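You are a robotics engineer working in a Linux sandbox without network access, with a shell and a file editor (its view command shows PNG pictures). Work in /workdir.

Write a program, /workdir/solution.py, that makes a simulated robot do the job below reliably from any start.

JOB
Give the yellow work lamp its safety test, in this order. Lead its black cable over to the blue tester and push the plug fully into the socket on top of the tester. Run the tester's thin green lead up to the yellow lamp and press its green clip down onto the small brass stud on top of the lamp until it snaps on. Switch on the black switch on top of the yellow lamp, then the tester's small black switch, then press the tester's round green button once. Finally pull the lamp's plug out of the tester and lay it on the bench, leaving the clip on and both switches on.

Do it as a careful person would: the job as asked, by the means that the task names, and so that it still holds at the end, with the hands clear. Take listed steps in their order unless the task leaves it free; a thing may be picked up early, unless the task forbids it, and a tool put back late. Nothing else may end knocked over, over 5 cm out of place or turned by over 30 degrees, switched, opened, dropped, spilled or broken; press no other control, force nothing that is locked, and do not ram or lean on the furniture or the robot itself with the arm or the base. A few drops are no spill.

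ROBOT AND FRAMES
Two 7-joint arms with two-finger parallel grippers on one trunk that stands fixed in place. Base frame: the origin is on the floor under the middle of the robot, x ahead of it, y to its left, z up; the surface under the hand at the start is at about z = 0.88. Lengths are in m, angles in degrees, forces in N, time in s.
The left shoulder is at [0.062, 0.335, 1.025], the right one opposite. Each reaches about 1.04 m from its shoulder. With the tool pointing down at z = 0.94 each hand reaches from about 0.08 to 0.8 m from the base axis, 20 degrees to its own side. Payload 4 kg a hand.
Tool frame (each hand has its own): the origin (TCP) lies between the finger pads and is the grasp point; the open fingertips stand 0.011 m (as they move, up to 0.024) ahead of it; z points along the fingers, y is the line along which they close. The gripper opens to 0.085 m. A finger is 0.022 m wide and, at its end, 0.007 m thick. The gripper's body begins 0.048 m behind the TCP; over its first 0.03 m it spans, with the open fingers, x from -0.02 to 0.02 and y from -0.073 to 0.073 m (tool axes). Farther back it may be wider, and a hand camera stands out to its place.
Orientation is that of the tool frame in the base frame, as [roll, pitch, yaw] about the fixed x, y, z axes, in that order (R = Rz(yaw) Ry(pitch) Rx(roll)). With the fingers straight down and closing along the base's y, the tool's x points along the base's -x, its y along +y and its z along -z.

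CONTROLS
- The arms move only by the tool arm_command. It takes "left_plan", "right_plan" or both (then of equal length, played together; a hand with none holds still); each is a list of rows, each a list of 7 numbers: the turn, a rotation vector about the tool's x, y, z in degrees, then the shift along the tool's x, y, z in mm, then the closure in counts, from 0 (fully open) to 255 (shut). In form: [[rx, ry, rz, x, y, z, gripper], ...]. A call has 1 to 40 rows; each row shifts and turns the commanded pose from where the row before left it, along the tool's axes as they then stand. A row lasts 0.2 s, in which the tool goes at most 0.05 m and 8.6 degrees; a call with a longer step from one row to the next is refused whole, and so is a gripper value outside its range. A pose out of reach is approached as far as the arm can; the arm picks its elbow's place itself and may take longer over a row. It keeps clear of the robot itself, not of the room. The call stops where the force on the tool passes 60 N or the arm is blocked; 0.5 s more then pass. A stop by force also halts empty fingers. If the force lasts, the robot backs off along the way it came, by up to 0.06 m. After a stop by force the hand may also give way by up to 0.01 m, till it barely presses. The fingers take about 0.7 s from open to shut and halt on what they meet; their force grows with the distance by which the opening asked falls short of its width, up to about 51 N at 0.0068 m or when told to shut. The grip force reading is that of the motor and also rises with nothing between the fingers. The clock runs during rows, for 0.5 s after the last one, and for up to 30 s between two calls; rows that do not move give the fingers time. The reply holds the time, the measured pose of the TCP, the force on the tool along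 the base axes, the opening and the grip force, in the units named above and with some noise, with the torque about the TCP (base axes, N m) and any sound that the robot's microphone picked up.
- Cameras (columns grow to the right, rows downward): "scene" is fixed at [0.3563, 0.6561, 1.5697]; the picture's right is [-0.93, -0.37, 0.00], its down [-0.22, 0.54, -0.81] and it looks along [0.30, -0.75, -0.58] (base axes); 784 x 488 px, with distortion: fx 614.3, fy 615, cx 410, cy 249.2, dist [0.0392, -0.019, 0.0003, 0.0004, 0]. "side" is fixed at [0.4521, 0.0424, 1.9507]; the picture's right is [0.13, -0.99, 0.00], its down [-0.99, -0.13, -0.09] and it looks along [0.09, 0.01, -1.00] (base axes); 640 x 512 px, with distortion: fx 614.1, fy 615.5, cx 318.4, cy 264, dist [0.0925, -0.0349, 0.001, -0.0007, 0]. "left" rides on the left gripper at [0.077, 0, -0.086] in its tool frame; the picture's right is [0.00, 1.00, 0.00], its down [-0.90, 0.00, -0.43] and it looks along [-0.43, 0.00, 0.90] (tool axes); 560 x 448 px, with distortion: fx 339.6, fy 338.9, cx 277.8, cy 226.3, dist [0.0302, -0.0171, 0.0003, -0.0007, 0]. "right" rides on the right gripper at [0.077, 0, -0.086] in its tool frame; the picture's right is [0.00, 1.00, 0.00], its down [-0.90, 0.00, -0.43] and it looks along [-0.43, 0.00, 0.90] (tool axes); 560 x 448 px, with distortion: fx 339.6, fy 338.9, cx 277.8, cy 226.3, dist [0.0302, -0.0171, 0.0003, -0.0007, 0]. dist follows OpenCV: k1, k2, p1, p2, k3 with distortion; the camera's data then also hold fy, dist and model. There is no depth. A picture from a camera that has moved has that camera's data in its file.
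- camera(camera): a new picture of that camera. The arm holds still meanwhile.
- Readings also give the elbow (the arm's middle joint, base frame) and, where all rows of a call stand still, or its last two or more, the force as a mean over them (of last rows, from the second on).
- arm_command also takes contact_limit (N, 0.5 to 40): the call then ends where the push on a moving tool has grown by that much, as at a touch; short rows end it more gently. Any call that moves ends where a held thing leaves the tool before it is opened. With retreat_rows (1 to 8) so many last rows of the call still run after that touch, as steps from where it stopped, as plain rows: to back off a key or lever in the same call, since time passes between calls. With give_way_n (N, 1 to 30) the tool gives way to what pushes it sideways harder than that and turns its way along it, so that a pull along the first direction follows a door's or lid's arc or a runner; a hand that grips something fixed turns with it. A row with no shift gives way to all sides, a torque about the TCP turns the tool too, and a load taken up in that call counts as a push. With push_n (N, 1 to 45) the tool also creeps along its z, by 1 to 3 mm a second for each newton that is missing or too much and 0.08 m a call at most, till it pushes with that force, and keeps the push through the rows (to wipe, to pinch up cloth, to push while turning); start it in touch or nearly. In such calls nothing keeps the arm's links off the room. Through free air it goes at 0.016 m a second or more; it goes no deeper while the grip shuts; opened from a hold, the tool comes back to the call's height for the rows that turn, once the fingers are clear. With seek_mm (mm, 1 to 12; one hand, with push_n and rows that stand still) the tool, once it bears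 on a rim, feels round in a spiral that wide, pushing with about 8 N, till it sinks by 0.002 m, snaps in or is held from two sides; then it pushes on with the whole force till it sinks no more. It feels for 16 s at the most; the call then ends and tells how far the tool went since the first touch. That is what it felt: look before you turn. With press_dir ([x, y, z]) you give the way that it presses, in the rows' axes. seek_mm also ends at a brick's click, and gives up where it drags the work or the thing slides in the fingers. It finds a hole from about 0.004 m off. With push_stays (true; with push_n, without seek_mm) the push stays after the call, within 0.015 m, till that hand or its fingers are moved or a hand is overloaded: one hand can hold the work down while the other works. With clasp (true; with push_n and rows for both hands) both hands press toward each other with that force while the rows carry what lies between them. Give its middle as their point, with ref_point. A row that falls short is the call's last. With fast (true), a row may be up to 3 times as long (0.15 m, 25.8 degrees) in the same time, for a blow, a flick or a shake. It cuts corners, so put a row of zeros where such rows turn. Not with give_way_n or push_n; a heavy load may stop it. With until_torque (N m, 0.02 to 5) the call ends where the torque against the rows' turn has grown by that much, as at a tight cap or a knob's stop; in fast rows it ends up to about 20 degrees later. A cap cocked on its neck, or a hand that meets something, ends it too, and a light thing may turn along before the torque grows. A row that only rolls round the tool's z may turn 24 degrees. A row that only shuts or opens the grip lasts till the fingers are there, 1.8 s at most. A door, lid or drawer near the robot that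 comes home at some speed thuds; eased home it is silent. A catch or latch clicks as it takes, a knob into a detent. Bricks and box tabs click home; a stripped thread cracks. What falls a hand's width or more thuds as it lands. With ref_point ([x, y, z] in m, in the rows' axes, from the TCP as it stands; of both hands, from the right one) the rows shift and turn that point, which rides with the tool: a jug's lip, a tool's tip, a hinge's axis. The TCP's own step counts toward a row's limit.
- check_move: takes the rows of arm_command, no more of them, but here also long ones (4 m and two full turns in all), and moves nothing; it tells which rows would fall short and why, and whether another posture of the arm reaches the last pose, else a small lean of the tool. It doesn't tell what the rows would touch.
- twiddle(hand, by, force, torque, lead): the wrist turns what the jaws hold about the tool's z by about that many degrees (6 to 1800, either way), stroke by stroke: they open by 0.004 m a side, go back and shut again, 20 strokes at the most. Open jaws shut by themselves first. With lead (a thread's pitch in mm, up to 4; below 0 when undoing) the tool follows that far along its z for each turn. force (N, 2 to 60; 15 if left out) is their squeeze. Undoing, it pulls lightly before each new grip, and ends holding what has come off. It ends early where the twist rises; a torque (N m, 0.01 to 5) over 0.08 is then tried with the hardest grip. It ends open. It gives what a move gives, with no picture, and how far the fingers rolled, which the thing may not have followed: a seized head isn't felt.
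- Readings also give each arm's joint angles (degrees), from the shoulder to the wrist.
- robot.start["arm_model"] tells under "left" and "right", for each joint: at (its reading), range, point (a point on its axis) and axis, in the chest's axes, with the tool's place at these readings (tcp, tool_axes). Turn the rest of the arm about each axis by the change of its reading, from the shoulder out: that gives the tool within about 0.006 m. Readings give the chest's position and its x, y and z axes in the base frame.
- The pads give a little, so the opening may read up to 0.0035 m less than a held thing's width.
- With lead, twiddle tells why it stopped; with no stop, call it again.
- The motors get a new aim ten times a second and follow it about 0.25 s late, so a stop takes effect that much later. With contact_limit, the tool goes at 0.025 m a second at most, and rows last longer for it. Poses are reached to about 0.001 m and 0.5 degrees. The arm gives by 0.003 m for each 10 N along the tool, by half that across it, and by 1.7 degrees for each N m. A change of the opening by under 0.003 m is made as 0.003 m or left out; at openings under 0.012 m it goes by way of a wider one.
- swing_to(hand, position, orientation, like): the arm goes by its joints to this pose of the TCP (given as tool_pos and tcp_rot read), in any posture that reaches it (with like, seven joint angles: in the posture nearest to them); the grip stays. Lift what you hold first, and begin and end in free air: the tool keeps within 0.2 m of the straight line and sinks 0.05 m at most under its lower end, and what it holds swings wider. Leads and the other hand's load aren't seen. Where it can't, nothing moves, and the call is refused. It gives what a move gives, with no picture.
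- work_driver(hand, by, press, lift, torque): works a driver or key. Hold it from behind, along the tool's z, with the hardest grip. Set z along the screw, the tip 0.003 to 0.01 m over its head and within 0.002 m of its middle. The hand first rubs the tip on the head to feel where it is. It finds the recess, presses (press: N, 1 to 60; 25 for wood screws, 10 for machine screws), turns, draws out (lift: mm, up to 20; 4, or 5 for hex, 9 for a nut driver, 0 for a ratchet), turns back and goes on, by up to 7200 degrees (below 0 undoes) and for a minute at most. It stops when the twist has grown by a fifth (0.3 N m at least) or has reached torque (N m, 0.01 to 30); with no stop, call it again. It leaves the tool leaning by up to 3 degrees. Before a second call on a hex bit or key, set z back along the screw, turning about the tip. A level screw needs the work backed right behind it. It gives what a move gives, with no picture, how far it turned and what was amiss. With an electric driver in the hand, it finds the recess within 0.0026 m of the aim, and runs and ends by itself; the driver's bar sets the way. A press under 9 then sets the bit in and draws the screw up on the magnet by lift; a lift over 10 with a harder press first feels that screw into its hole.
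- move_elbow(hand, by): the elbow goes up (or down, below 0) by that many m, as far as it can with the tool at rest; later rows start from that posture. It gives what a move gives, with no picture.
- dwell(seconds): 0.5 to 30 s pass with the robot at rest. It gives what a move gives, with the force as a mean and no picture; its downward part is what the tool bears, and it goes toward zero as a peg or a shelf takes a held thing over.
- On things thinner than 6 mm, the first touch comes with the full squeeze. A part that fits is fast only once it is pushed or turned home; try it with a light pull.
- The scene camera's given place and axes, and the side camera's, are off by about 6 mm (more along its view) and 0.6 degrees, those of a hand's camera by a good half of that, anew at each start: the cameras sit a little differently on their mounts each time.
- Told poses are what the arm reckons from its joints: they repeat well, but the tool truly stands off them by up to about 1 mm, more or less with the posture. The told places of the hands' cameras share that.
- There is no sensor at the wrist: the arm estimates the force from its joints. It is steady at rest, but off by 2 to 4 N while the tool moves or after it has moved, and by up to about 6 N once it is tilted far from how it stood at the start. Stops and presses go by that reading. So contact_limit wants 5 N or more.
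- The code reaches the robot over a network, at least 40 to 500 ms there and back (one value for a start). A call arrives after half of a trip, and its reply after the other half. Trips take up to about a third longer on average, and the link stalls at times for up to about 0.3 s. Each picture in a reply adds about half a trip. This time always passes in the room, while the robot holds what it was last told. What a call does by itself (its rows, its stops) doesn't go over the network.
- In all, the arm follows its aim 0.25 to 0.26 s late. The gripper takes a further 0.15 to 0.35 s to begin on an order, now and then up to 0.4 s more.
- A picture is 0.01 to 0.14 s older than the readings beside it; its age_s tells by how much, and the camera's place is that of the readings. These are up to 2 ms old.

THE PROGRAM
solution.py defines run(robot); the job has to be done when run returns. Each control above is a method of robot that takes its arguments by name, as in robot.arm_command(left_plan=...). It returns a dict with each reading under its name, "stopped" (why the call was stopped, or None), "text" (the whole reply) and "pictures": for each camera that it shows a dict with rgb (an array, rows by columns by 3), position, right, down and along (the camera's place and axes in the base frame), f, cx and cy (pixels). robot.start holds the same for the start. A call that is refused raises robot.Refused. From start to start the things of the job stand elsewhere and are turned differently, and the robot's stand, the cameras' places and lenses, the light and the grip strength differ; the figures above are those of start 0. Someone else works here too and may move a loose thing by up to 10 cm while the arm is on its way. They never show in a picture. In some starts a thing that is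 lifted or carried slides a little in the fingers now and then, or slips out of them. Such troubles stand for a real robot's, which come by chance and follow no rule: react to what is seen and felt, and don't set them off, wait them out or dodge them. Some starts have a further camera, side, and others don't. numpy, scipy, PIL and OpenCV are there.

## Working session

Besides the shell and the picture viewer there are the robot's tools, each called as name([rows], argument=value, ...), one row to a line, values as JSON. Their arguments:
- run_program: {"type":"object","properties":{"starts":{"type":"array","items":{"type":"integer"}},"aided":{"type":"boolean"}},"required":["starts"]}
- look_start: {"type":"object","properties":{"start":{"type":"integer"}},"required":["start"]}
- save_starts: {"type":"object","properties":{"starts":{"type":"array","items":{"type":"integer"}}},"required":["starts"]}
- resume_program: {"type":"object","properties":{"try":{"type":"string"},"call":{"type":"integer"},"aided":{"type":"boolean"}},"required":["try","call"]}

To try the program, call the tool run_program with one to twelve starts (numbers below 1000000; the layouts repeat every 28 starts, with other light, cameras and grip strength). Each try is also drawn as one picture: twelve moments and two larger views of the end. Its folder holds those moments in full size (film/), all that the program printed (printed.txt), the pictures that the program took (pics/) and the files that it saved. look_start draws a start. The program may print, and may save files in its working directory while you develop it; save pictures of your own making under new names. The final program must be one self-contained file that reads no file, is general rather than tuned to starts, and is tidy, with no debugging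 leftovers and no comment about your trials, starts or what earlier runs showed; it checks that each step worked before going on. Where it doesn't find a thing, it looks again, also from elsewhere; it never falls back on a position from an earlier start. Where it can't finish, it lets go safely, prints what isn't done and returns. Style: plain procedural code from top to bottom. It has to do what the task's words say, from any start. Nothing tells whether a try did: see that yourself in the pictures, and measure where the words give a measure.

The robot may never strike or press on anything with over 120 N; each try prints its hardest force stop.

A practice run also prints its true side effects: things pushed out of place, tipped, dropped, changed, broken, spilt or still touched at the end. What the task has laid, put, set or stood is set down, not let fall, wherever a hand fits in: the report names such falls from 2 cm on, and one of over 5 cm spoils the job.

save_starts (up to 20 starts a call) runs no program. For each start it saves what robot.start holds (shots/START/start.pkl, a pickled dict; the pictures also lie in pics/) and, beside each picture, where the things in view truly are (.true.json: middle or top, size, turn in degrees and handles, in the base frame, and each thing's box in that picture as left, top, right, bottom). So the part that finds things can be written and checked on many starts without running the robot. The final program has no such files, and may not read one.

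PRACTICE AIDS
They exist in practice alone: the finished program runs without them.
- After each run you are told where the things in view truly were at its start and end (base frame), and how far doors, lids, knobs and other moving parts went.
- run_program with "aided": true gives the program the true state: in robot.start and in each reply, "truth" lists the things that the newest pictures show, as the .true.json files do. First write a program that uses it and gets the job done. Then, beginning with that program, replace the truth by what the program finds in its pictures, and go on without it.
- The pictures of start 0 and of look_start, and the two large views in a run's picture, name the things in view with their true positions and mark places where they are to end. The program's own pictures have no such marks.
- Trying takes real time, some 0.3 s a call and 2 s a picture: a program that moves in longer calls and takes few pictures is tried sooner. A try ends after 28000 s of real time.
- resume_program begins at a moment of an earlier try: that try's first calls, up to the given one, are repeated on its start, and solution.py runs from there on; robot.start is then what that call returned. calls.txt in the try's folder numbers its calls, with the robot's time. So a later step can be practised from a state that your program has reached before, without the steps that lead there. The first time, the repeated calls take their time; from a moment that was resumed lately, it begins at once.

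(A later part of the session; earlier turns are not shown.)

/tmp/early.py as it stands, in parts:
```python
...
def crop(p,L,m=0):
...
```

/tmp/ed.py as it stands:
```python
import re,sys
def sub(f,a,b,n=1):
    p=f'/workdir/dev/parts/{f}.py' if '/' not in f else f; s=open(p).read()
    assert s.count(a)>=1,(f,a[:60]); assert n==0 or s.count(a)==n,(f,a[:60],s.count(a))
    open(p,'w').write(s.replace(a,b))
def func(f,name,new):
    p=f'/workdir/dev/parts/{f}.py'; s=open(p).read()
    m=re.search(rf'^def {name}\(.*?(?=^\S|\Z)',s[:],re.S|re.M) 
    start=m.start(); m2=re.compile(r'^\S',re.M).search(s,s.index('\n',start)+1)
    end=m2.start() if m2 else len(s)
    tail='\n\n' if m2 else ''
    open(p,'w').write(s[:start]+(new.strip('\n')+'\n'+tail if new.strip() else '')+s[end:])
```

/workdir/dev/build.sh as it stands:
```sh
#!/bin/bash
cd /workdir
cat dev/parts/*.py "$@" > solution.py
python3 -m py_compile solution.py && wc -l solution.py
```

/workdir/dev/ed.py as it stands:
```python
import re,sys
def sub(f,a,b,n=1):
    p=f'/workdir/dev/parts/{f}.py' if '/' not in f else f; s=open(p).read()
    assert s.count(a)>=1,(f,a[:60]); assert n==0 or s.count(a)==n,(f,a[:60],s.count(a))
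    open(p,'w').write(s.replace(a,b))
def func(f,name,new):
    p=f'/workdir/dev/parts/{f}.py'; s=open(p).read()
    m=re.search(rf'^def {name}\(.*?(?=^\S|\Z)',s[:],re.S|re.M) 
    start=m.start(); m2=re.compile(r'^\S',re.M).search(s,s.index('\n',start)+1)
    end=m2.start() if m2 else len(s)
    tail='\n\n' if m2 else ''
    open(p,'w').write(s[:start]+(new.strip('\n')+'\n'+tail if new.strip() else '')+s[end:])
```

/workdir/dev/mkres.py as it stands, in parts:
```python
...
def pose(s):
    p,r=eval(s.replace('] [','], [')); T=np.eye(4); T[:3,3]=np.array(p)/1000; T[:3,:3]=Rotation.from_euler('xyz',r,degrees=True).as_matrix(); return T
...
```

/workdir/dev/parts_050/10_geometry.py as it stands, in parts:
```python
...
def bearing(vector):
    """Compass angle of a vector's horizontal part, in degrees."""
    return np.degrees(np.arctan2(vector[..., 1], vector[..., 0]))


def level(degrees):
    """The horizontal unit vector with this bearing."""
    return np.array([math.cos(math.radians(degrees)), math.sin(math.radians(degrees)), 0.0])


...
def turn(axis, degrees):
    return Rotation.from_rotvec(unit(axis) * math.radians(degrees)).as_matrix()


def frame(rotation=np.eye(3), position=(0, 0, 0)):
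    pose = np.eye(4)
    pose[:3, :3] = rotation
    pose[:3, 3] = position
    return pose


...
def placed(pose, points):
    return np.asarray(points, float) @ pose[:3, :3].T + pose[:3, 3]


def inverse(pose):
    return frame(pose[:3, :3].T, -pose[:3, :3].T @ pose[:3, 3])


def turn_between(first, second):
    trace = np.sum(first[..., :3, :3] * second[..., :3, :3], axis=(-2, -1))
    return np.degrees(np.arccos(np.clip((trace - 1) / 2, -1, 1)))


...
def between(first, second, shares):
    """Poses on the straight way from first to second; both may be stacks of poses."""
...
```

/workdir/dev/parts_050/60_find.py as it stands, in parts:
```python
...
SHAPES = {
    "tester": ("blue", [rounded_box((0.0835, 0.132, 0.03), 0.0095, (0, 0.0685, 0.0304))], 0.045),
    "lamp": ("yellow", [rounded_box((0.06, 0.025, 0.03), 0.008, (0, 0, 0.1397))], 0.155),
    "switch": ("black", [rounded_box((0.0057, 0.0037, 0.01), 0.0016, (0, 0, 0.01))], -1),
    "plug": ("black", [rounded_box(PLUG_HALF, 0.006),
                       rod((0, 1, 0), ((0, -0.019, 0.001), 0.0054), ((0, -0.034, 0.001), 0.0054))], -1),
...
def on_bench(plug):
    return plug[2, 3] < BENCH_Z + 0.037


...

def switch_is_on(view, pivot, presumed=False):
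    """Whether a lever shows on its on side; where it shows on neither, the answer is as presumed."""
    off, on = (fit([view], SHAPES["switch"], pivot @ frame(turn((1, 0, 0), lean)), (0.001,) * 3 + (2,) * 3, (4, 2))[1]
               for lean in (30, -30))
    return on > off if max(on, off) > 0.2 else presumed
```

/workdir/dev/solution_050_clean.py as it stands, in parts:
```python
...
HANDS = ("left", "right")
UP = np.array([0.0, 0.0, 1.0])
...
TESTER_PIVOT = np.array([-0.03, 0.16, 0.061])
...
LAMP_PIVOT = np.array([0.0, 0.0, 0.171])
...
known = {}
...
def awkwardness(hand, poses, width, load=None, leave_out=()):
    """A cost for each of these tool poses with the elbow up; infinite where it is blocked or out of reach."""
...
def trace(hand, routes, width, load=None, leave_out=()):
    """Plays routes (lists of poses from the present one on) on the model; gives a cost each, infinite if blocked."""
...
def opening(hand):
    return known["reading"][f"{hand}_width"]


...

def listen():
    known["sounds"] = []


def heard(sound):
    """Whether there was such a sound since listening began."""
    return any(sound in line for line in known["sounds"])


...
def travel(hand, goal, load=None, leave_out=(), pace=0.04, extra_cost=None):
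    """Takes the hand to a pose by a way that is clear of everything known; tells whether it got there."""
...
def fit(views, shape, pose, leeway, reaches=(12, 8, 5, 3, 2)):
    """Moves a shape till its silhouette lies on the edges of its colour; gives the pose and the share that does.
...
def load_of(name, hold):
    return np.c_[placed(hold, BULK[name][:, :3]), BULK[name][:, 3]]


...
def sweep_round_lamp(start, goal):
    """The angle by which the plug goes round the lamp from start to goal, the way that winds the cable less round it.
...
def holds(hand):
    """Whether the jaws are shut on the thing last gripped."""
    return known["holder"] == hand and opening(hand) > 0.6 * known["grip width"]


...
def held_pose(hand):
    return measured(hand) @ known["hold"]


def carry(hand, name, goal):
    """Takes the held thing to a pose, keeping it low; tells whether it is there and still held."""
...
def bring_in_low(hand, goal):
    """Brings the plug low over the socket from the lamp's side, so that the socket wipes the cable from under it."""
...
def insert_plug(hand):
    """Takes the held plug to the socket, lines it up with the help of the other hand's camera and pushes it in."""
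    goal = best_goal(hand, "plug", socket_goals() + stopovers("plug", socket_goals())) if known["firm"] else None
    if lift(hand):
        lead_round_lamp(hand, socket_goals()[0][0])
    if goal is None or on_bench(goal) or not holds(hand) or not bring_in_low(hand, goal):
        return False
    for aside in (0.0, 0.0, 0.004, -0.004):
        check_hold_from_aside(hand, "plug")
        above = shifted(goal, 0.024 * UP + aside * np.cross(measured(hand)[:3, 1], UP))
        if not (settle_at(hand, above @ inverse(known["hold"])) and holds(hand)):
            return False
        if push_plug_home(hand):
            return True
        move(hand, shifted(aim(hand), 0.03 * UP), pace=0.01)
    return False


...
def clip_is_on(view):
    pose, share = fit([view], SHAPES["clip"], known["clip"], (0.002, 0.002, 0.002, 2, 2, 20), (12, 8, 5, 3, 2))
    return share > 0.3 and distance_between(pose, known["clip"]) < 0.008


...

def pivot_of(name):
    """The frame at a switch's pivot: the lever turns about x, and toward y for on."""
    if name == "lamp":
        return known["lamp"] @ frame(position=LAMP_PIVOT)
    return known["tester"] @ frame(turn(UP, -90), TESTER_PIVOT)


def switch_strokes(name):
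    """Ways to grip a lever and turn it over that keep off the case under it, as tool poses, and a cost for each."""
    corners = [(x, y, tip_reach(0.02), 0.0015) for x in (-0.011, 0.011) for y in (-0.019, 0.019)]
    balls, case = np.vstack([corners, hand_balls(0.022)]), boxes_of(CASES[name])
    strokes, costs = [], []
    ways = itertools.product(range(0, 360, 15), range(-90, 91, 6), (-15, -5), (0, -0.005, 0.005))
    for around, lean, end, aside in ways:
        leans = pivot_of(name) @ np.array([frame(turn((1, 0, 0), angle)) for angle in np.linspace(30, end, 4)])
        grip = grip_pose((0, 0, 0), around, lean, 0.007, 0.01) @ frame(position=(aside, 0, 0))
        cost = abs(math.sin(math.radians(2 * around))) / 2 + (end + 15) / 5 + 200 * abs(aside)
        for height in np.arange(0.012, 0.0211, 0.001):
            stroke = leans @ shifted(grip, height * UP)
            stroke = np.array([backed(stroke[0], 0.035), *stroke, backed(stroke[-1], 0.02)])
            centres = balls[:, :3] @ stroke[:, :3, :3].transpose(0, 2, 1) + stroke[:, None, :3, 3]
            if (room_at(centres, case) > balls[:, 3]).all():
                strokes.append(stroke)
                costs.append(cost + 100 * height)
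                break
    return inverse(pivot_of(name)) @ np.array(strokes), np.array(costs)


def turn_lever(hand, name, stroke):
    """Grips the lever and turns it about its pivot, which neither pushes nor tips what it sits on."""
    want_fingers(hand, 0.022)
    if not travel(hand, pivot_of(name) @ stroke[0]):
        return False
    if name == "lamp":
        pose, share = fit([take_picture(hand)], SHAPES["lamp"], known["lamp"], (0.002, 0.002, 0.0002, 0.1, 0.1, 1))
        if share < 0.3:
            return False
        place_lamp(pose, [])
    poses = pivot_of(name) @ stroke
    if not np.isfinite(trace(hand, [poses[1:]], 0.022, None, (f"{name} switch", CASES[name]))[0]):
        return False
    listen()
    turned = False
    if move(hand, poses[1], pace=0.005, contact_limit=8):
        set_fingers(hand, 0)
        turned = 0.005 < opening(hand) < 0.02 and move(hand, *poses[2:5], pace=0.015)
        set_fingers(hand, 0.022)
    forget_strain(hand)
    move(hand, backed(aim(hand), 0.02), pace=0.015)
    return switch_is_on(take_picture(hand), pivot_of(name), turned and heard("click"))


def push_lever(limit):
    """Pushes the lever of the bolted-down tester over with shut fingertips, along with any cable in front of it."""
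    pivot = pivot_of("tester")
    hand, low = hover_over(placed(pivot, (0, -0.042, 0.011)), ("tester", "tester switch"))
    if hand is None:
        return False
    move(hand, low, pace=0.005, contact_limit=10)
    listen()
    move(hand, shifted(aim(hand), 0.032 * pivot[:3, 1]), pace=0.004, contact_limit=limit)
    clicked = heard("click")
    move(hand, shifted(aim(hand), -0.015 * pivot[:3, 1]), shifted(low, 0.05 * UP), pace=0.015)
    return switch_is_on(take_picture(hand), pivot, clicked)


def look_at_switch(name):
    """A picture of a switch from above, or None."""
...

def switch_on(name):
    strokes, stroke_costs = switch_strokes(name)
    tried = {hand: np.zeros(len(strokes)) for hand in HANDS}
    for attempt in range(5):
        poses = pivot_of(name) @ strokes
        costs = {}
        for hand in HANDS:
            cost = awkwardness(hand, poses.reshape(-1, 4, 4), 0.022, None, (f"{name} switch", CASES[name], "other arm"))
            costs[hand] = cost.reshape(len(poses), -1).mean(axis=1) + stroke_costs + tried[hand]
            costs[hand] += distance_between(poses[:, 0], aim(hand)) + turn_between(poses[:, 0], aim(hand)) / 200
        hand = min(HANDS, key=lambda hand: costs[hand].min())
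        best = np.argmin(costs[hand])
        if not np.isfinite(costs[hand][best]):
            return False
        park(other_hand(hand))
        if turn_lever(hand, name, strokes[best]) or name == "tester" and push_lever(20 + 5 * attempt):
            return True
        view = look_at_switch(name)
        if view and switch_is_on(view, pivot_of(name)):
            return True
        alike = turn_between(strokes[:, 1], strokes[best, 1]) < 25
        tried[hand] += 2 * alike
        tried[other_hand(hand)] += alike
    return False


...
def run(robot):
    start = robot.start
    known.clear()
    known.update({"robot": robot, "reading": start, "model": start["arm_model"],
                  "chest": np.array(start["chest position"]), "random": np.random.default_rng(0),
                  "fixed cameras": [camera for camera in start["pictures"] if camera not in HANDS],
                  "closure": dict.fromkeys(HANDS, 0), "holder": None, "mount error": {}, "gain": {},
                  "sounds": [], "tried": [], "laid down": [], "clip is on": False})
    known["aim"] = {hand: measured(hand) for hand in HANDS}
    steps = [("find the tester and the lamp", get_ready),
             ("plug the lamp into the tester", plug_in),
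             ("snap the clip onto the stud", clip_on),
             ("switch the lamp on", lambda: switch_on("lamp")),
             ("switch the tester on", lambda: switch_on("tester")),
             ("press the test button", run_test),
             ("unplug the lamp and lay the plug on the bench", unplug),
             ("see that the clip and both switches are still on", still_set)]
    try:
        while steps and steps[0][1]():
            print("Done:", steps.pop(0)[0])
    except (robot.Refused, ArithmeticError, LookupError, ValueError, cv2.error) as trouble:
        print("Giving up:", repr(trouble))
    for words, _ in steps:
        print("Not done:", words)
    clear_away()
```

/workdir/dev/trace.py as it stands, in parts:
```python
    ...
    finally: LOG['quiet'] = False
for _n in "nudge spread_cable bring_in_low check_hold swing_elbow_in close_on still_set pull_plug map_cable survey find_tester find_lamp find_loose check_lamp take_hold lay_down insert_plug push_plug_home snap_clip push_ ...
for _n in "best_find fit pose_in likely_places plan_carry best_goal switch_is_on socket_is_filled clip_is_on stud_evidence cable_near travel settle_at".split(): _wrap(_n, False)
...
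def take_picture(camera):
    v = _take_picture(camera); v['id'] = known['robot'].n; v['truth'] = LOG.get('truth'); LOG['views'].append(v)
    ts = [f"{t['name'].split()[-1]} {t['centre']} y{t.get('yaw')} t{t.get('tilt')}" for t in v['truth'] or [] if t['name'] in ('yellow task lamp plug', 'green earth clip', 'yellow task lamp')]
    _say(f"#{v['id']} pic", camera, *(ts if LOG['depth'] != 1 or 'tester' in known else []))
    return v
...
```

```bash
cd /workdir && grep -n "switch_is_on\|pivot_of\|switch_on\|known\[\"sounds\"\]\|\"sounds\"" dev/parts/*.py && python3 - <<'E'
import sys; sys.path.insert(0,'dev')
from ed import sub, func

# sounds: keep them all
sub('40_motion','''def listen():
    known["sounds"] = []


def heard(sound):
    """Whether there was such a sound since listening began."""
    return any(sound in line for line in known["sounds"])
''','''def listen():
    known["listening from"] = len(known["sounds"])


def heard(sound):
    """Whether there was such a sound since listening began."""
    return any(sound in line for line in known["sounds"][known["listening from"]:])
''')
sub('99_run','''"sounds": [], "tried": []''','''"sounds": [], "listening from": 0, "tried": []''')

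# levers either way
func('60_find','switch_is_on','''
def lever_is_over(view, pivot, presumed=False):
    """Whether a lever shows leaning toward its pivot's y; where it shows on neither side, the answer is as presumed."""
    back, over = (fit([view], SHAPES["switch"], pivot @ frame(turn((1, 0, 0), lean)), (0.001,) * 3 + (2,) * 3, (4, 2))
                  for lean in (30, -30))
    return over[1] > back[1] if max(over[1], back[1]) > 0.2 else presumed
''')
func('80_steps','pivot_of','''
def pivot_of(name, on=True):
    """The frame at a switch's pivot: the lever turns about x, and toward y to be on, or else to be off."""
    yaw, place = (0, LAMP_PIVOT) if name == "lamp" else (-90, TESTER_PIVOT)
    return known[name] @ frame(turn(UP, yaw if on else yaw + 180), place)
''')
sub('80_steps','def switch_strokes(name):','def switch_strokes(name, on):')
sub('80_steps','''    strokes, costs = [], []
    ways = itertools.product(range(0, 360, 15), range(-90, 91, 6)''','''    pivot, strokes, costs = pivot_of(name, on), [], []
    ways = itertools.product(range(0, 360, 15), range(-90, 91, 6)''')
sub('80_steps','leans = pivot_of(name) @ np.array','leans = pivot @ np.array')
sub('80_steps','return inverse(pivot_of(name)) @ np.array(strokes)','return inverse(pivot) @ np.array(strokes)')
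sub('80_steps','def turn_lever(hand, name, stroke):','def turn_lever(hand, name, on, stroke):')
sub('80_steps','travel(hand, pivot_of(name) @ stroke[0])','travel(hand, pivot_of(name, on) @ stroke[0])')
sub('80_steps','poses = pivot_of(name) @ stroke\n','poses = pivot_of(name, on) @ stroke\n')
sub('80_steps','switch_is_on(take_picture(hand), pivot_of(name), turned','lever_is_over(take_picture(hand), pivot_of(name, on), turned')
sub('80_steps','def push_lever(limit):','def push_lever(on, limit):')
sub('80_steps','pivot = pivot_of("tester")\n','pivot = pivot_of("tester", on)\n')
sub('80_steps','switch_is_on(take_picture(hand), pivot, clicked)','lever_is_over(take_picture(hand), pivot, clicked)')
sub('80_steps','''def switch_on(name):
    strokes, stroke_costs = switch_strokes(name)''','''def set_switch(name, on):
    strokes, stroke_costs = switch_strokes(name, on)''')
sub('80_steps','poses = pivot_of(name) @ strokes\n','poses = pivot_of(name, on) @ strokes\n')
sub('80_steps','turn_lever(hand, name, strokes[best]) or name == "tester" and push_lever(20 + 5 * attempt)','turn_lever(hand, name, on, strokes[best]) or name == "tester" and push_lever(on, 20 + 5 * attempt)')
sub('80_steps','switch_is_on(view, pivot_of(name))','lever_is_over(view, pivot_of(name, on))')
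func('99_run','still_set','''
def check_switches(on):
    """Sees that both switches are on, or both off, and turns over one that is not; gives the lamp's picture or None."""
    for name in ("tester", "lamp"):
        view = look_at_switch(name)
        if not (view and (lever_is_over(view, pivot_of(name, on), True) or set_switch(name, on))):
            return None
    return view


def still_off():
    """A click before the switches' turn means that a cable may have put one of them on."""
    return not any("click" in line for line in known["sounds"]) or check_switches(False) is not None


def still_on():
    view = check_switches(True)
    return view is not None and clip_is_on(view)
''')
sub('99_run','''             ("snap the clip onto the stud", clip_on),
             ("switch the lamp on", lambda: switch_on("lamp")),
             ("switch the tester on", lambda: switch_on("tester")),''','''             ("keep both switches off till the clip is on", still_off),
             ("snap the clip onto the stud", clip_on),
             ("keep both switches off till their turn", still_off),
             ("switch the lamp on", lambda: set_switch("lamp", True)),
             ("switch the tester on", lambda: set_switch("tester", True)),''')
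sub('99_run','still_set)]','still_on)]')

# over the lever
func('70_carry','lead_round_lamp','''
def carry_by(hand, spots, goal):
    """Takes the plug on its way to goal to the best of these spots, if the hand can get to one."""
    here = held_pose(hand)
    poses = np.array([frame(pose[:3, :3], spot) for pose in between(here, goal, np.linspace(0, 1, 5)) for spot in spots])
    costs = awkwardness(hand, poses @ inverse(known["hold"]), opening(hand), load_of("plug", known["hold"]))
    costs += 5 * poses[:, 2, 3] + turn_between(poses, here) / 200
    if holds(hand) and np.isfinite(costs.min()):
        carry(hand, "plug", poses[np.argmin(costs)])


def lead_round_lamp(hand, goal):
    """Where the lamp is in the way, takes the plug low past it."""
    lamp, here = known["lamp"], held_pose(hand)
    start, sweep = bearing((here - lamp)[:3, 3]), sweep_round_lamp(here, goal)
    if abs(sweep) >= 110:
        carry_by(hand, [lamp[:3, 3] + reach * level(start + sweep / 2) + rise * UP
                        for reach in (0.11, 0.14, 0.17) for rise in (0.09, 0.13)], goal)


def lead_over_lever(hand, goal):
    """From the robot's side the plug goes high round the tester's lever, which its cable would otherwise pull over."""
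    if (inverse(known["tester"]) @ held_pose(hand))[0, 3] < TESTER_PIVOT[0]:
        for x in (-0.1, 0.05):
            carry_by(hand, [placed(known["tester"], (x, y, z)) for y in (0.23, 0.19) for z in (0.19, 0.23)], goal)
''')
sub('80_steps','''    if goal is None or on_bench(goal) or not holds(hand) or not bring_in_low(hand, goal):
        return False
''','''    if goal is None or on_bench(goal):
        return False
    lead_over_lever(hand, goal)
    if not (holds(hand) and bring_in_low(hand, goal)):
        return False
''')
s=open('dev/trace.py').read()
s=s.replace('still_set','still_on still_off check_switches lead_over_lever carry_by').replace('switch_on','set_switch').replace('switch_is_on','lever_is_over')
open('dev/trace.py','w').write(s)
E
diff -r dev/parts_050 dev/parts | grep -c '^[<>]'; awk 'length>120{print FILENAME": "FNR}' dev/parts/*.py; grep -n "def between" -A10 dev/parts/10_geometry.py; grep -n "def check_lamp" -A28 dev/parts/60_find.py; sed -n 1,200p dev/story.py
```

```text
dev/parts/40_motion.py:39:    known["sounds"] += [line for line in reply["text"].splitlines() if line.startswith("heard")]
dev/parts/40_motion.py:46:    known["sounds"] = []
dev/parts/40_motion.py:51:    return any(sound in line for line in known["sounds"])
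dev/parts/60_find.py:418:def switch_is_on(view, pivot, presumed=False):
dev/parts/80_steps.py:190:def pivot_of(name):
dev/parts/80_steps.py:204:        leans = pivot_of(name) @ np.array([frame(turn((1, 0, 0), angle)) for angle in np.linspace(30, end, 4)])
dev/parts/80_steps.py:215:    return inverse(pivot_of(name)) @ np.array(strokes), np.array(costs)
dev/parts/80_steps.py:221:    if not travel(hand, pivot_of(name) @ stroke[0]):
dev/parts/80_steps.py:228:    poses = pivot_of(name) @ stroke
dev/parts/80_steps.py:239:    return switch_is_on(take_picture(hand), pivot_of(name), turned and heard("click"))
dev/parts/80_steps.py:244:    pivot = pivot_of("tester")
dev/parts/80_steps.py:253:    return switch_is_on(take_picture(hand), pivot, clicked)
dev/parts/80_steps.py:258:    hand = nearer_hand(pivot_of(name)[:3, 3])
dev/parts/80_steps.py:262:    return look_at(hand, pivot_of(name)[:3, 3], 0.24, from_above, unseen=("tester switch",))
dev/parts/80_steps.py:265:def switch_on(name):
dev/parts/80_steps.py:269:        poses = pivot_of(name) @ strokes
dev/parts/80_steps.py:283:        if view and switch_is_on(view, pivot_of(name)):
dev/parts/99_run.py:21:        if not (view and (switch_is_on(view, pivot_of(name), True) or switch_on(name))):
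dev/parts/99_run.py:42:                  "sounds": [], "tried": [], "laid down": [], "clip is on": False})
dev/parts/99_run.py:47:             ("switch the lamp on", lambda: switch_on("lamp")),
dev/parts/99_run.py:48:             ("switch the tester on", lambda: switch_on("tester")),
116
dev/parts/70_carry.py: 402
76:def between(first, second, shares):
77-    """Poses on the straight way from first to second; both may be stacks of poses."""
78-    first, second = np.broadcast_arrays(first, second)
79-    spin = Rotation.from_matrix(np.swapaxes(first[..., :3, :3], -1, -2) @ second[..., :3, :3]).as_rotvec()
80-    poses = []
81-    for share in shares:
82-        pose = first + share * (second - first)
83-        pose[..., :3, :3] = first[..., :3, :3] @ Rotation.from_rotvec(spin * share).as_matrix()
84-        poses.append(pose)
85-    return poses
86-
141:def check_lamp(hand, load=None, leave_out=()):
142-    """Looks at the lamp from above and places it anew, wherever it now stands."""
143-    for _ in range(3):
144-        before = known["lamp"]
145-        view = look_at(hand, placed(before, LAMP_PIVOT), 0.22, from_above, load, leave_out, ("lamp switch", "clip"))
146-        if view is None:
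147-            return None
148-        near, far = (fit([view], SHAPES["lamp"], before, ON_BENCH, wide + (8, 5, 3, 2)) for wide in ((), (25, 12)))
149-        pose, share = far if far[1] > near[1] + 0.04 else near
150-        if share > 0.5 and distance_between(pose, before) < 0.02:
151-            place_lamp(pose, [view])
152-            return view
153-        if not find_lamp([view]):
154-            find_lamp([view] + [take_picture(camera) for camera in known["fixed cameras"] + [other_hand(hand)]])
155-    return None
156-
157-
158-def resting_poses(name, position):
159-    """Ways in which the plug or the clip is likely to lie here, each with a handicap for how seldom it does."""
160-    if name == "plug":
161-        leans = [(turn((1, 0, 0), tilt), 0.0) for tilt in (0, 20, 40, 70, -25, -70)]
162-        leans += [(turn((0, 1, 0), roll), 0.03) for roll in (-90, 90)]
163-    else:
164-        leans = [(np.eye(3), 0.0)] + [(turn((0, 1, 0), 90) @ turn(UP, roll), 0.03) for roll in range(0, 360, 60)]
165-    return [(frame(turn(UP, yaw) @ lean, position), handicap) for lean, handicap in leans for yaw in range(0, 360, 20)]
166-
167-
168-def contrast(views, shape, pose):
169-    """A rough measure of how well a shape covers its colour and no more."""
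import sys,re
for d in sys.argv[1:]:
    try: T=open(d+'/trace.txt').read().split('\n')
    except: continue
    out=[]
    for i,l in enumerate(T):
        m=re.search(r'close_on (\w+) (\w+) (\[\[.*?\]\]) ([\d.]+)',l)
        if m: out.append(f"| {float(l.split()[0]):.0f} {m[2]} {m[1][0]}{m[4][3:]}")
        if 'close_on -> False' in l: out.append('miss')
        if 'take_hold -> None' in l and '-> ()' in T[i-1]: out.append('NOPLAN')
        m=re.search(r"'push_n': (\d+)(.*?)\}",l)
        if m and m[1]!='2': out.append(('s' if 'seek' in m[2] else '')+m[1]+('*' if 'snap' in l else ''))
        if 'held thing' in l: out.append('SLIP')
        if 'blocked' in l: out.append('BLK')
        if 'force on the tool pa' in l: out.append('FORCE')
        if re.search(r'\d +(lay_down|press_on_plug|unplug|switch_on|run_test)( [^-]|$)',l): out.append(re.search(r'[a-z_]+',l)[0][:8])
        if l.startswith('Not done'): out.append('NOT DONE'); break
    print(d[5:],'L%d'%(int(d.split('start')[1])%28),T[-2].split()[0] if T[-2][:1]==' ' else '',' '.join(out))
```

```bash
cd /workdir && python3 - <<'E'
import sys; sys.path.insert(0,'dev')
from ed import sub, func
sub('70_carry','''    here = held_pose(hand)
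    poses = np.array([frame(pose[:3, :3], spot) for pose in between(here, goal, np.linspace(0, 1, 5)) for spot in spots])
''','''    here, shares = held_pose(hand), np.linspace(0, 1, 5)
    poses = np.array([frame(pose[:3, :3], spot) for pose in between(here, goal, shares) for spot in spots])
''')
sub('/workdir/dev/story.py','switch_on','set_switch')
E
cat > dev/x_see.py <<'E'

# ---- development: pictures round the way over the lever; stop once plugged in
_carry_by2, _bring2 = carry_by, bring_in_low
def _snap():
    for c in known["fixed cameras"] + list(HANDS): take_picture(c)
def carry_by(*a):
    _carry_by2(*a); _snap()
def bring_in_low(*a):
    r = _bring2(*a); _snap(); return r
def clip_on():
    look_at_switch("tester"); return False
E
dev/build.sh dev/trace.py dev/x_see.py
```

```text
2254 solution.py
```

run_program(starts=[435,379,127])

```text
start 435: the program ran to its end; ended at 321 s after 138 calls; force stops 0; side effects: none; picture: runs/056_start435/film.png
truly, at the start (base frame, m): yellow task lamp plug middle [0.796, 0.187, 0.902], turned -40.0 degrees; test outlet on top of the appliance tester middle [0.6, -0.245, 0.958], turned 90.0 degrees; yellow task lamp middle [0.718, 0.075, 0.967], turned 167.0 degrees; yellow task lamp switch middle [0.719, 0.08, 1.06], turned to -0.0 degrees (shut 0.0, open 60.0); appliance tester power switch middle [0.565, -0.085, 0.95], turned to -0.0 degrees (shut 0.0, open 60.0); appliance tester test button middle [0.57, -0.14, 0.944], slid to -0.0 (shut 0.0, open 0.004); red task lamp switch middle [0.645, 0.38, 1.06], turned to -0.0 degrees (shut 0.0, open 60.0); red task lamp middle [0.65, 0.38, 0.967], turned -90.0 degrees; green earth clip middle [0.52, 0.07, 0.897], turned -90.0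 degrees; earth test lead middle [0.459, -0.084, 0.883]; white flex offcut middle [0.382, -0.025, 0.883]; electrician bench first drawer middle [0.526, 0.159, 0.762], slid to 0.0 (shut 0.0, open 0.34); voltage pen switch middle [0.417, -0.383, 0.908], turned to -0.0 degrees (shut 0.0, open 60.0)
truly, at the end (base frame, m): yellow task lamp plug middle [0.6, -0.245, 0.98], turned 90.0 degrees; test outlet on top of the appliance tester middle [0.6, -0.245, 0.958], turned 90.0 degrees; yellow task lamp middle [0.667, 0.054, 0.967], turned -156.0 degrees; yellow task lamp switch middle [0.665, 0.059, 1.06], turned to -0.0 degrees (shut 0.0, open 60.0); appliance tester power switch middle [0.565, -0.085, 0.95], turned to -0.0 degrees (shut 0.0, open 60.0); appliance tester test button middle [0.57, -0.14, 0.944], slid to -0.0 (shut 0.0, open 0.004); red task lamp switch middle [0.645, 0.38, 1.06], turned to -0.0 degrees (shut 0.0, open 60.0); heat gun dial middle [0.505, -0.65, 1.095], turned to 0.0 degrees (shut 0.0, open 120.0); voltage pen switch middle [0.417, -0.383, 0.908], turned to -0.0 degrees (shut 0.0, open 60.0); red task lamp middle [0.65, 0.38, 0.967], turned -90.0 degrees; voltage pen middle [0.407, -0.435, 0.891], turned 170.0 degrees; ceiling rose middle [0.76, 0.36, 1.467], turned -89.0 degrees; cross screwdriver middle [0.753, -0.3, 1.465], turned -92.0 degrees; ceiling rose middle [0.76, 0.26, 1.467], turned -89.0 degrees; ceiling rose middle [0.76, 0.16, 1.467], turned -88.0 degrees; flat screwdriver middle [0.82, -0.3, 1.465], turned -92.0 degrees
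truly, parts that move: yellow task lamp switch turns from 0 (shut) to 60 (open) degrees: -0 at the start, -0 to -0 on the way, -0 at the end; appliance tester power switch turns from 0 (shut) to 60 (open) degrees: -0 at the start, -0 to -0 on the way, -0 at the end; appliance tester test button slides from 0 (shut) to 4 (open) mm: -0 at the start, -0 to -0 on the way, -0 at the end; red task lamp switch turns from 0 (shut) to 60 (open) degrees: -0 at the start, -0 to -0 on the way, -0 at the end; electrician bench first drawer slides from 0 (shut) to 340 (open) mm: 0 at the start, 0 to 0 on the way, 0 at the end; voltage pen switch turns from 0 (shut) to 60 (open) degrees: -0 at the start, -0 to -0 on the way, -0 at the end; heat gun dial turns from 0 (shut) to 120 (open) degrees: 0 at the start, 0 to 0 on the way, 0 at the end; electrician bench second drawer slides from 0 (shut) to 340 (open) mm: 0 at the start, 0 to 0 on the way, 0 at the end
Done: find the tester and the lamp
Done: plug the lamp into the tester
Done: keep both switches off till the clip is on
Not done: snap the clip onto the stud
Not done: keep both switches off till their turn
Not done: switch the lamp on
Not done: switch the tester on
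Not done: press the test button
Not done: unplug the lamp and lay the plug on the bench
Not done: see that the clip and both switches are still on

start 379: the program ran to its end; ended at 310 s after 149 calls; force stops 0; side effects: none; picture: runs/056_start379/film.png
truly, at the start (base frame, m): yellow task lamp plug middle [0.796, 0.187, 0.902], turned -40.0 degrees; test outlet on top of the appliance tester middle [0.6, -0.245, 0.958], turned 90.0 degrees; yellow task lamp middle [0.718, 0.075, 0.967], turned 167.0 degrees; yellow task lamp switch middle [0.719, 0.08, 1.06], turned to -0.0 degrees (shut 0.0, open 60.0); appliance tester power switch middle [0.565, -0.085, 0.95], turned to -0.0 degrees (shut 0.0, open 60.0); appliance tester test button middle [0.57, -0.14, 0.944], slid to -0.0 (shut 0.0, open 0.004); earth test lead middle [0.459, -0.084, 0.883]; white flex offcut middle [0.382, -0.025, 0.883]; green earth clip middle [0.52, 0.07, 0.897], turned -90.0 degrees; voltage pen switch middle [0.417, -0.383, 0.908], turned to -0.0 degrees (shut 0.0, open 60.0); red task lamp switch middle [0.645, 0.38, 1.06], turned to -0.0 degrees (shut 0.0, open 60.0)
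truly, at the end (base frame, m): yellow task lamp plug middle [0.6, -0.245, 0.979], turned -90.0 degrees; test outlet on top of the appliance tester middle [0.6, -0.245, 0.958], turned 90.0 degrees; yellow task lamp middle [0.718, 0.075, 0.967], turned 167.0 degrees; yellow task lamp switch middle [0.719, 0.08, 1.06], turned to -0.0 degrees (shut 0.0, open 60.0); appliance tester power switch middle [0.565, -0.085, 0.95], turned to -0.0 degrees (shut 0.0, open 60.0); appliance tester test button middle [0.57, -0.14, 0.944], slid to -0.0 (shut 0.0, open 0.004); red task lamp switch middle [0.645, 0.38, 1.06], turned to -0.0 degrees (shut 0.0, open 60.0); voltage pen switch middle [0.417, -0.383, 0.908], turned to -0.0 degrees (shut 0.0, open 60.0); red task lamp middle [0.65, 0.38, 0.967], turned -90.0 degrees; voltage pen middle [0.407, -0.435, 0.891], turned 170.0 degrees; ceiling rose middle [0.76, 0.36, 1.467], turned -89.0 degrees; cross screwdriver middle [0.753, -0.3, 1.465], turned -92.0 degrees; ceiling rose middle [0.76, 0.26, 1.467], turned -89.0 degrees; box of cable clips middle [0.747, -0.492, 1.472], turned -92.0 degrees; ceiling rose middle [0.76, 0.16, 1.467], turned -88.0 degrees; box of cable clips middle [0.747, -0.585, 1.472], turned -89.0 degrees
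truly, parts that move: yellow task lamp switch turns from 0 (shut) to 60 (open) degrees: -0 at the start, -0 to -0 on the way, -0 at the end; appliance tester power switch turns from 0 (shut) to 60 (open) degrees: -0 at the start, -0 to -0 on the way, -0 at the end; appliance tester test button slides from 0 (shut) to 4 (open) mm: -0 at the start, -0 to -0 on the way, -0 at the end; voltage pen switch turns from 0 (shut) to 60 (open) degrees: -0 at the start, -0 to -0 on the way, -0 at the end; red task lamp switch turns from 0 (shut) to 60 (open) degrees: -0 at the start, -0 to -0 on the way, -0 at the end; electrician bench first drawer slides from 0 (shut) to 340 (open) mm: 0 at the start, 0 to 0 on the way, 0 at the end; heat gun dial turns from 0 (shut) to 120 (open) degrees: 0 at the start, 0 to 0 on the way, 0 at the end; electrician bench second drawer slides from 0 (shut) to 340 (open) mm: 0 at the start, 0 to 0 on the way, 0 at the end
Done: find the tester and the lamp
Done: plug the lamp into the tester
Done: keep both switches off till the clip is on
Not done: snap the clip onto the stud
Not done: keep both switches off till their turn
Not done: switch the lamp on
Not done: switch the tester on
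Not done: press the test button
Not done: unplug the lamp and lay the plug on the bench
Not done: see that the clip and both switches are still on

start 127: the program ran to its end; ended at 215 s after 122 calls; force stops 0; side effects: none; picture: runs/056_start127/film.png
truly, at the start (base frame, m): yellow task lamp plug middle [0.796, 0.187, 0.902], turned -40.0 degrees; test outlet on top of the appliance tester middle [0.6, -0.245, 0.958], turned 90.0 degrees; yellow task lamp middle [0.718, 0.075, 0.967], turned 167.0 degrees; yellow task lamp switch middle [0.719, 0.08, 1.06], turned to -0.0 degrees (shut 0.0, open 60.0); appliance tester power switch middle [0.565, -0.085, 0.95], turned to -0.0 degrees (shut 0.0, open 60.0); appliance tester test button middle [0.57, -0.14, 0.944], slid to -0.0 (shut 0.0, open 0.004); voltage pen switch middle [0.417, -0.383, 0.908], turned to -0.0 degrees (shut 0.0, open 60.0); voltage pen middle [0.407, -0.435, 0.891], turned 170.0 degrees; earth test lead middle [0.459, -0.084, 0.883]; white flex offcut middle [0.382, -0.025, 0.883]; electrician bench second drawer middle [0.526, -0.362, 0.762], slid to 0.0 (shut 0.0, open 0.34); green earth clip middle [0.52, 0.07, 0.897], turned -90.0 degrees; red task lamp switch middle [0.645, 0.38, 1.06], turned to -0.0 degrees (shut 0.0, open 60.0)
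truly, at the end (base frame, m): yellow task lamp plug middle [0.6, -0.245, 0.979], turned -91.0 degrees; test outlet on top of the appliance tester middle [0.6, -0.245, 0.958], turned 90.0 degrees; yellow task lamp middle [0.694, 0.048, 0.967], turned -163.0 degrees; yellow task lamp switch middle [0.692, 0.053, 1.06], turned to -0.0 degrees (shut 0.0, open 60.0); appliance tester power switch middle [0.565, -0.085, 0.95], turned to -0.0 degrees (shut 0.0, open 60.0); appliance tester test button middle [0.57, -0.14, 0.944], slid to -0.0 (shut 0.0, open 0.004); red task lamp switch middle [0.645, 0.38, 1.06], turned to -0.0 degrees (shut 0.0, open 60.0); voltage pen switch middle [0.417, -0.383, 0.908], turned to -0.0 degrees (shut 0.0, open 60.0); red task lamp middle [0.65, 0.38, 0.967], turned -90.0 degrees; voltage pen middle [0.407, -0.435, 0.891], turned 170.0 degrees; ceiling rose middle [0.76, 0.36, 1.467], turned -89.0 degrees; cross screwdriver middle [0.753, -0.3, 1.465], turned -92.0 degrees; ceiling rose middle [0.76, 0.26, 1.467], turned -89.0 degrees; ceiling rose middle [0.76, 0.16, 1.467], turned -88.0 degrees
truly, parts that move: yellow task lamp switch turns from 0 (shut) to 60 (open) degrees: -0 at the start, -0 to -0 on the way, -0 at the end; appliance tester power switch turns from 0 (shut) to 60 (open) degrees: -0 at the start, -0 to -0 on the way, -0 at the end; appliance tester test button slides from 0 (shut) to 4 (open) mm: -0 at the start, -0 to -0 on the way, -0 at the end; voltage pen switch turns from 0 (shut) to 60 (open) degrees: -0 at the start, -0 to -0 on the way, -0 at the end; electrician bench second drawer slides from 0 (shut) to 340 (open) mm: 0 at the start, 0 to 0 on the way, 0 at the end; red task lamp switch turns from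 0 (shut) to 60 (open) degrees: -0 at the start, -0 to -0 on the way, -0 at the end; electrician bench first drawer slides from 0 (shut) to 340 (open) mm: 0 at the start, 0 to 0 on the way, 0 at the end
Done: find the tester and the lamp
Done: plug the lamp into the tester
Done: keep both switches off till the clip is on
Not done: snap the clip onto the stud
Not done: keep both switches off till their turn
Not done: switch the lamp on
Not done: switch the tester on
Not done: press the test button
Not done: unplug the lamp and lay the plug on the bench
Not done: see that the clip and both switches are still on
```

```bash
cd /workdir && python3 dev/story.py runs/056*; for r in runs/056*; do echo $r; grep -n -A22 "lead_over_lever [lr]" $r/trace.txt | grep -v " pic " | cut -c1-210 | head -30; done
```

```text
056_start127 L15 215.1 | 52 plug l10 lay_down | 126 plug l40 s15 25 45 BLK press_on 25 45* NOT DONE
056_start379 L15 310.3 | 54 plug l10 SLIP lay_down | 112 plug l10 lay_down | 233 plug r36 25 45* NOT DONE
056_start435 L15 320.6 | 56 plug l10 lay_down | 250 plug r36 25 45 NOT DONE
runs/056_start127
160: 136.7    lead_over_lever left [[599.3, -245.2, 988.8] [-0.0, -0.0, -90.1]]
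161- 136.7      carry_by left ([0.5, -0.015, 1.07],[0.5, -0.015, 1.11],[0.5, -0.055, 1.07]..4) [[599.3, -245.2, 988.8] [-0.0, -0.0, -90.1]]
162- 139.8        #71 arm_c L 10  [490.0, 1.1, 1091.9] [163.0, -37.8, -31.4] q [5, 10, -25, 102, -26, 35, 26] F [4.7, 2.7, -1.5] w 0.0412 
163- 139.8        travel left [[489.8, 1.4, 1091.7] [162.7, -37.8, -31.4]] [[-0.003, 0.0, 0.032, 0.028]] -> True
164- 139.8      carry_by -> None
169- 139.8      carry_by left ([0.65, -0.015, 1.07],[0.65, -0.015, 1.11],[0.65, -0.055, 1.07]..4) [[599.3, -245.2, 988.8] [-0.0, -0.0, -90.1]]
170- 142.8        #76 arm_c L 7  [640.1, -0.5, 1090.7] [162.7, -37.8, -31.3] q [6, 29, -20, 76, -20, 45, 26] F [0.1, 1.6, -0.2] w 0.0412 
171- 144.1        #77 arm_c L 3  [639.8, -0.5, 1091.2] [162.7, -37.8, -31.3] q [6, 29, -20, 76, -20, 45, 26] F [0.1, 1.4, 0.0] w 0.0412 
172- 144.1        travel left [[639.7, 1.0, 1091.7] [163.0, -37.8, -31.4]] [[-0.003, 0.0, 0.032, 0.028]] -> True
173- 144.1      carry_by -> None cpu 0.5
178- 144.1    lead_over_lever -> None cpu 1.1
179- 144.1    bring_in_low left [[599.3, -245.2, 988.8] [-0.0, -0.0, -90.1]]
180- 147.7      #82 arm_c L 10  [599.7, -117.1, 1022.8] [179.8, -40.1, -90.2] q [10, 48, -34, 59, -12, 58, 65] F [2.3, 2.6, 0.9] w 0.0412 
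181- 149.4      #83 move_ L 0  [599.7, -117.0, 1022.9] [179.8, -40.1, -90.0] q [20, 44, -10, 60, -33, 62, 76] F [1.8, 2.6, -0.4] w 0.0412 
182- 149.4      travel left [[599.6, -116.4, 1023.1] [180.0, -40.0, -90.1]] [[-0.003, 0.0, 0.032, 0.028]] -> True
runs/056_start379
243: 243.8    lead_over_lever right [[599.0, -244.9, 988.8] [-0.0, -0.0, -90.1]]
244- 243.8      carry_by right ([0.5, -0.015, 1.07],[0.5, -0.015, 1.11],[0.499, -0.055, 1.07]..4) [[599.0, -244.9, 988.8] [-0.0, -0.0, -90.1]]
245- 253.0        #114 arm_c R 39  [492.6, -15.3, 1082.6] [-179.8, 29.9, 180.0] q [15, 23, -50, 87, 47, 68, 106] F [0.7, 0.4, -0.7] w 0.0365 
246- 254.8        #115 move_ R 0  [492.5, -15.3, 1083.1] [-179.8, 30.0, 179.9] q [28, 18, -28, 88, 37, 62, 112] F [0.2, 1.2, -0.1] w 0.0365 
247- 254.8        travel right [[491.7, -14.6, 1083.2] [-179.9, 30.0, 179.9]] [[0.002, 0.0, 0.019, 0.028]] -> True cpu 0.6
248- 254.8      carry_by -> None cpu 0.7
253- 254.8      carry_by right ([0.65, -0.015, 1.07],[0.65, -0.015, 1.11],[0.649, -0.055, 1.07]..4) [[599.0, -244.9, 988.8] [-0.0, -0.0, -90.1]]
254- 259.0        #120 arm_c R 7  [641.7, -15.6, 1082.5] [-179.8, 29.9, 179.8] q [23, 34, -26, 64, 38, 66, 127] F [0.7, 0.2, 0.7] w 0.0365 
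255- 259.0        travel right [[641.7, -14.9, 1083.1] [-179.8, 30.0, 179.9]] [[0.002, 0.0, 0.019, 0.028]] -> True
256- 259.0      carry_by -> None
261- 259.0    lead_over_lever -> None cpu 1.1
262- 259.0    bring_in_low right [[599.0, -244.9, 988.8] [-0.0, -0.0, -90.1]]
263- 263.4      #125 arm_c R 7  [591.3, -136.0, 1014.1] [-179.9, 30.0, 179.8] q [8, 22, -26, 96, 37, 43, 126] F [0.9, 1.9, -0.1] w 0.0365 
264- 263.4      travel right [[591.5, -134.9, 1014.3] [-179.9, 30.0, 179.9]] [[0.002, 0.0, 0.019, 0.028]] -> True
runs/056_start435
218: 260.3    lead_over_lever right [[599.0, -243.4, 989.0] [-0.0, 0.0, 90.0]]
219- 260.3      carry_by right ([0.499, -0.013, 1.07],[0.499, -0.013, 1.11],[0.499, -0.053, 1.07]..4) [[599.0, -243.4, 989.0] [-0.0, 0.0, 90.0]]
220- 262.8        #104 arm_c R 7  [492.5, -7.2, 1079.9] [140.7, -11.6, 33.6] q [70, 34, 22, 68, 29, 83, -26] F [-1.8, -2.3, -2.4] w 0.036 
221- 262.8        travel right [[492.1, -7.1, 1080.7] [140.8, -11.7, 33.6]] [[0.001, 0.0, 0.018, 0.028]] -> True
222- 262.8      carry_by -> None
227- 262.8      carry_by right ([0.649, -0.013, 1.07],[0.649, -0.013, 1.11],[0.649, -0.053, 1.07]..4) [[599.0, -243.4, 989.0] [-0.0, 0.0, 90.0]]
228- 267.3        #109 arm_c R 10  [642.6, -47.2, 1080.0] [140.8, -11.7, 33.6] q [52, 44, 21, 50, 26, 81, -11] F [-1.3, -0.2, -1.2] w 0.036 
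229- 267.3        travel right [[642.1, -47.1, 1080.8] [140.7, -11.6, 33.6]] [[0.001, 0.0, 0.018, 0.028]] -> True
230- 267.3      carry_by -> None
235- 267.3    lead_over_lever -> None cpu 1.0
236- 267.3    bring_in_low right [[599.0, -243.4, 989.0] [-0.0, 0.0, 90.0]]
237- 274.3      #114 arm_c R 22  [594.4, -133.0, 1014.2] [180.0, 20.0, 180.0] q [12, 26, -19, 84, 22, 55, 142] F [-1.1, -2.0, 0.9] w 0.0365 
238- 274.3      travel right [[594.2, -133.4, 1014.3] [-180.0, 20.0, -180.0]] [[0.001, 0.0, 0.018, 0.028]] -> True cpu 0.6
240- 274.3      check_hold right plug (v115)
```

```bash
cd /workdir && python3 - <<'E'
from PIL import Image, ImageDraw
import glob,os
def pics(d):
    cams=[(int(l.split()[0]),float(l.split()[1])) for l in open(d+'/calls.txt') if l[0].isdigit() and l.split()[3]=='camera']
    ps=[p for p in sorted(glob.glob(d+'/pics/*.png')) if not os.path.basename(p).startswith('000')]
    return list(zip(cams,ps))
W=Image.new('RGB',(2000,1200))
for row,(d,t0,cam) in enumerate((('runs/056_start435',255,'side'),('runs/056_start127',135,'scene'),('runs/056_start379',245,'scene'))):
    ps=pics(d); sel=[p for (n,t),p in ps if t>t0 and cam in p][:4]+[ps[-1][1]]
    for i,p in enumerate(sel):
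        im=Image.open(p).convert('RGB')
        if 'side' in p: im=im.crop((200,110,500,410))
        elif 'scene' in p: w,h=im.size; im=im.crop(((w-h)//2,0,(w+h)//2,h))
        im=im.resize((400,400),Image.LANCZOS); ImageDraw.Draw(im).text((3,3),d[-3:]+os.path.basename(p),fill=(0,255,255)); W.paste(im,(400*i,400*row))
W.save('/tmp/a.png')
E
sed -n '/push_plug_home r/,$p' runs/056_start435/trace.txt | grep -v " pic " | cut -c1-200 | head -30
```

```text
 291.4    push_plug_home right
 294.0      #126 arm_c R 14 {'contact_limit': 8} [596.8, -244.3, 1013.0] [-179.4, 20.8, -179.3] q [-3, 22, -21, 91, 18, 49, 156] F [0.0, -0.2, 2.6] w 0.036 ['stopped in row 9 (right hand): the force o
 296.1      #127 arm_c R 7 {'push_n': 25} [596.7, -244.0, 1005.7] [-179.2, 21.3, -179.3] q [-3, 22, -21, 93, 18, 47, 156] F [-5.5, -3.2, 24.2] w 0.036 
 298.2      #128 arm_c R 7 {'push_n': 45} [596.6, -244.4, 1000.9] [-179.6, 22.0, -179.8] q [-3, 22, -21, 94, 19, 45, 155] F [-10.4, -6.2, 44.5] w 0.036 
 300.3      #129 arm_c R 7  [596.5, -244.4, 1000.8] [-179.8, 22.2, -179.8] q [-4, 22, -21, 94, 19, 45, 155] F [-12.8, -7.3, 51.9] w 0.036 ['heard: snap']
 302.0      #130 arm_c R 5 {'push_n': 2} [597.2, -244.5, 1000.8] [-179.7, 21.0, -179.8] q [-4, 22, -21, 93, 18, 47, 155] F [4.3, -2.7, 0.8] w 0.036 
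 303.8      #131 arm_c R 1  [597.2, -244.5, 1000.7] [-179.7, 20.9, -179.7] q [-4, 22, -21, 93, 18, 47, 155] F [-0.1, -1.4, 2.2] w 0.0527 
 305.7      #132 arm_c R 6  [580.1, -243.8, 1057.6] [-179.8, 20.5, -179.7] q [-5, 18, -23, 88, 15, 56, 158] F [-1.2, -1.8, -0.6] w 0.0527 
 305.7    push_plug_home -> True
 305.7  insert_plug -> True cpu 6.0
 305.7  WINDING 78
 305.7  socket_is_filled (v133,v134) -> True
Done: plug the lamp into the tester
 305.7  still_off
 305.7  still_off -> True
Done: keep both switches off till the clip is on
 305.7  look_at_switch tester
 312.0    #135 arm_c L 18  [418.9, 360.5, 1270.7] [179.9, -35.1, 0.0] q [-16, -16, -3, 88, -8, 73, 12] F [1.4, -1.8, -1.2] w 0.0853 
 312.0    travel left [[420.0, 360.0, 1270.0] [180.0, -35.0, 0.0]] -> True cpu 0.7
 315.8    #136 arm_c R 13  [579.8, -124.3, 1073.6] [-179.4, -19.9, 104.8] q [4, 37, -14, 54, -11, 90, 89] F [-0.2, -1.3, -0.4] w 0.0527 
 315.8    travel right [[580.3, -125.4, 1073.7] [180.0, -20.0, 105.0]] None -> True
 315.8  look_at_switch -> v137 cpu 1.2
Not done: snap the clip onto the stud
Not done: keep both switches off till their turn
Not done: switch the lamp on
Not done: switch the tester on
Not done: press the test button
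Not done: unplug the lamp and lay the plug on the bench
Not done: see that the clip and both switches are still on
 320.6  #138 arm_c R 16  [419.7, -358.4, 1270.3] [179.7, -34.7, 0.1] q [-19, -16, -6, 88, -9, 74, 12] F [-0.6, -0.9, 0.1] w 0.0527 
```

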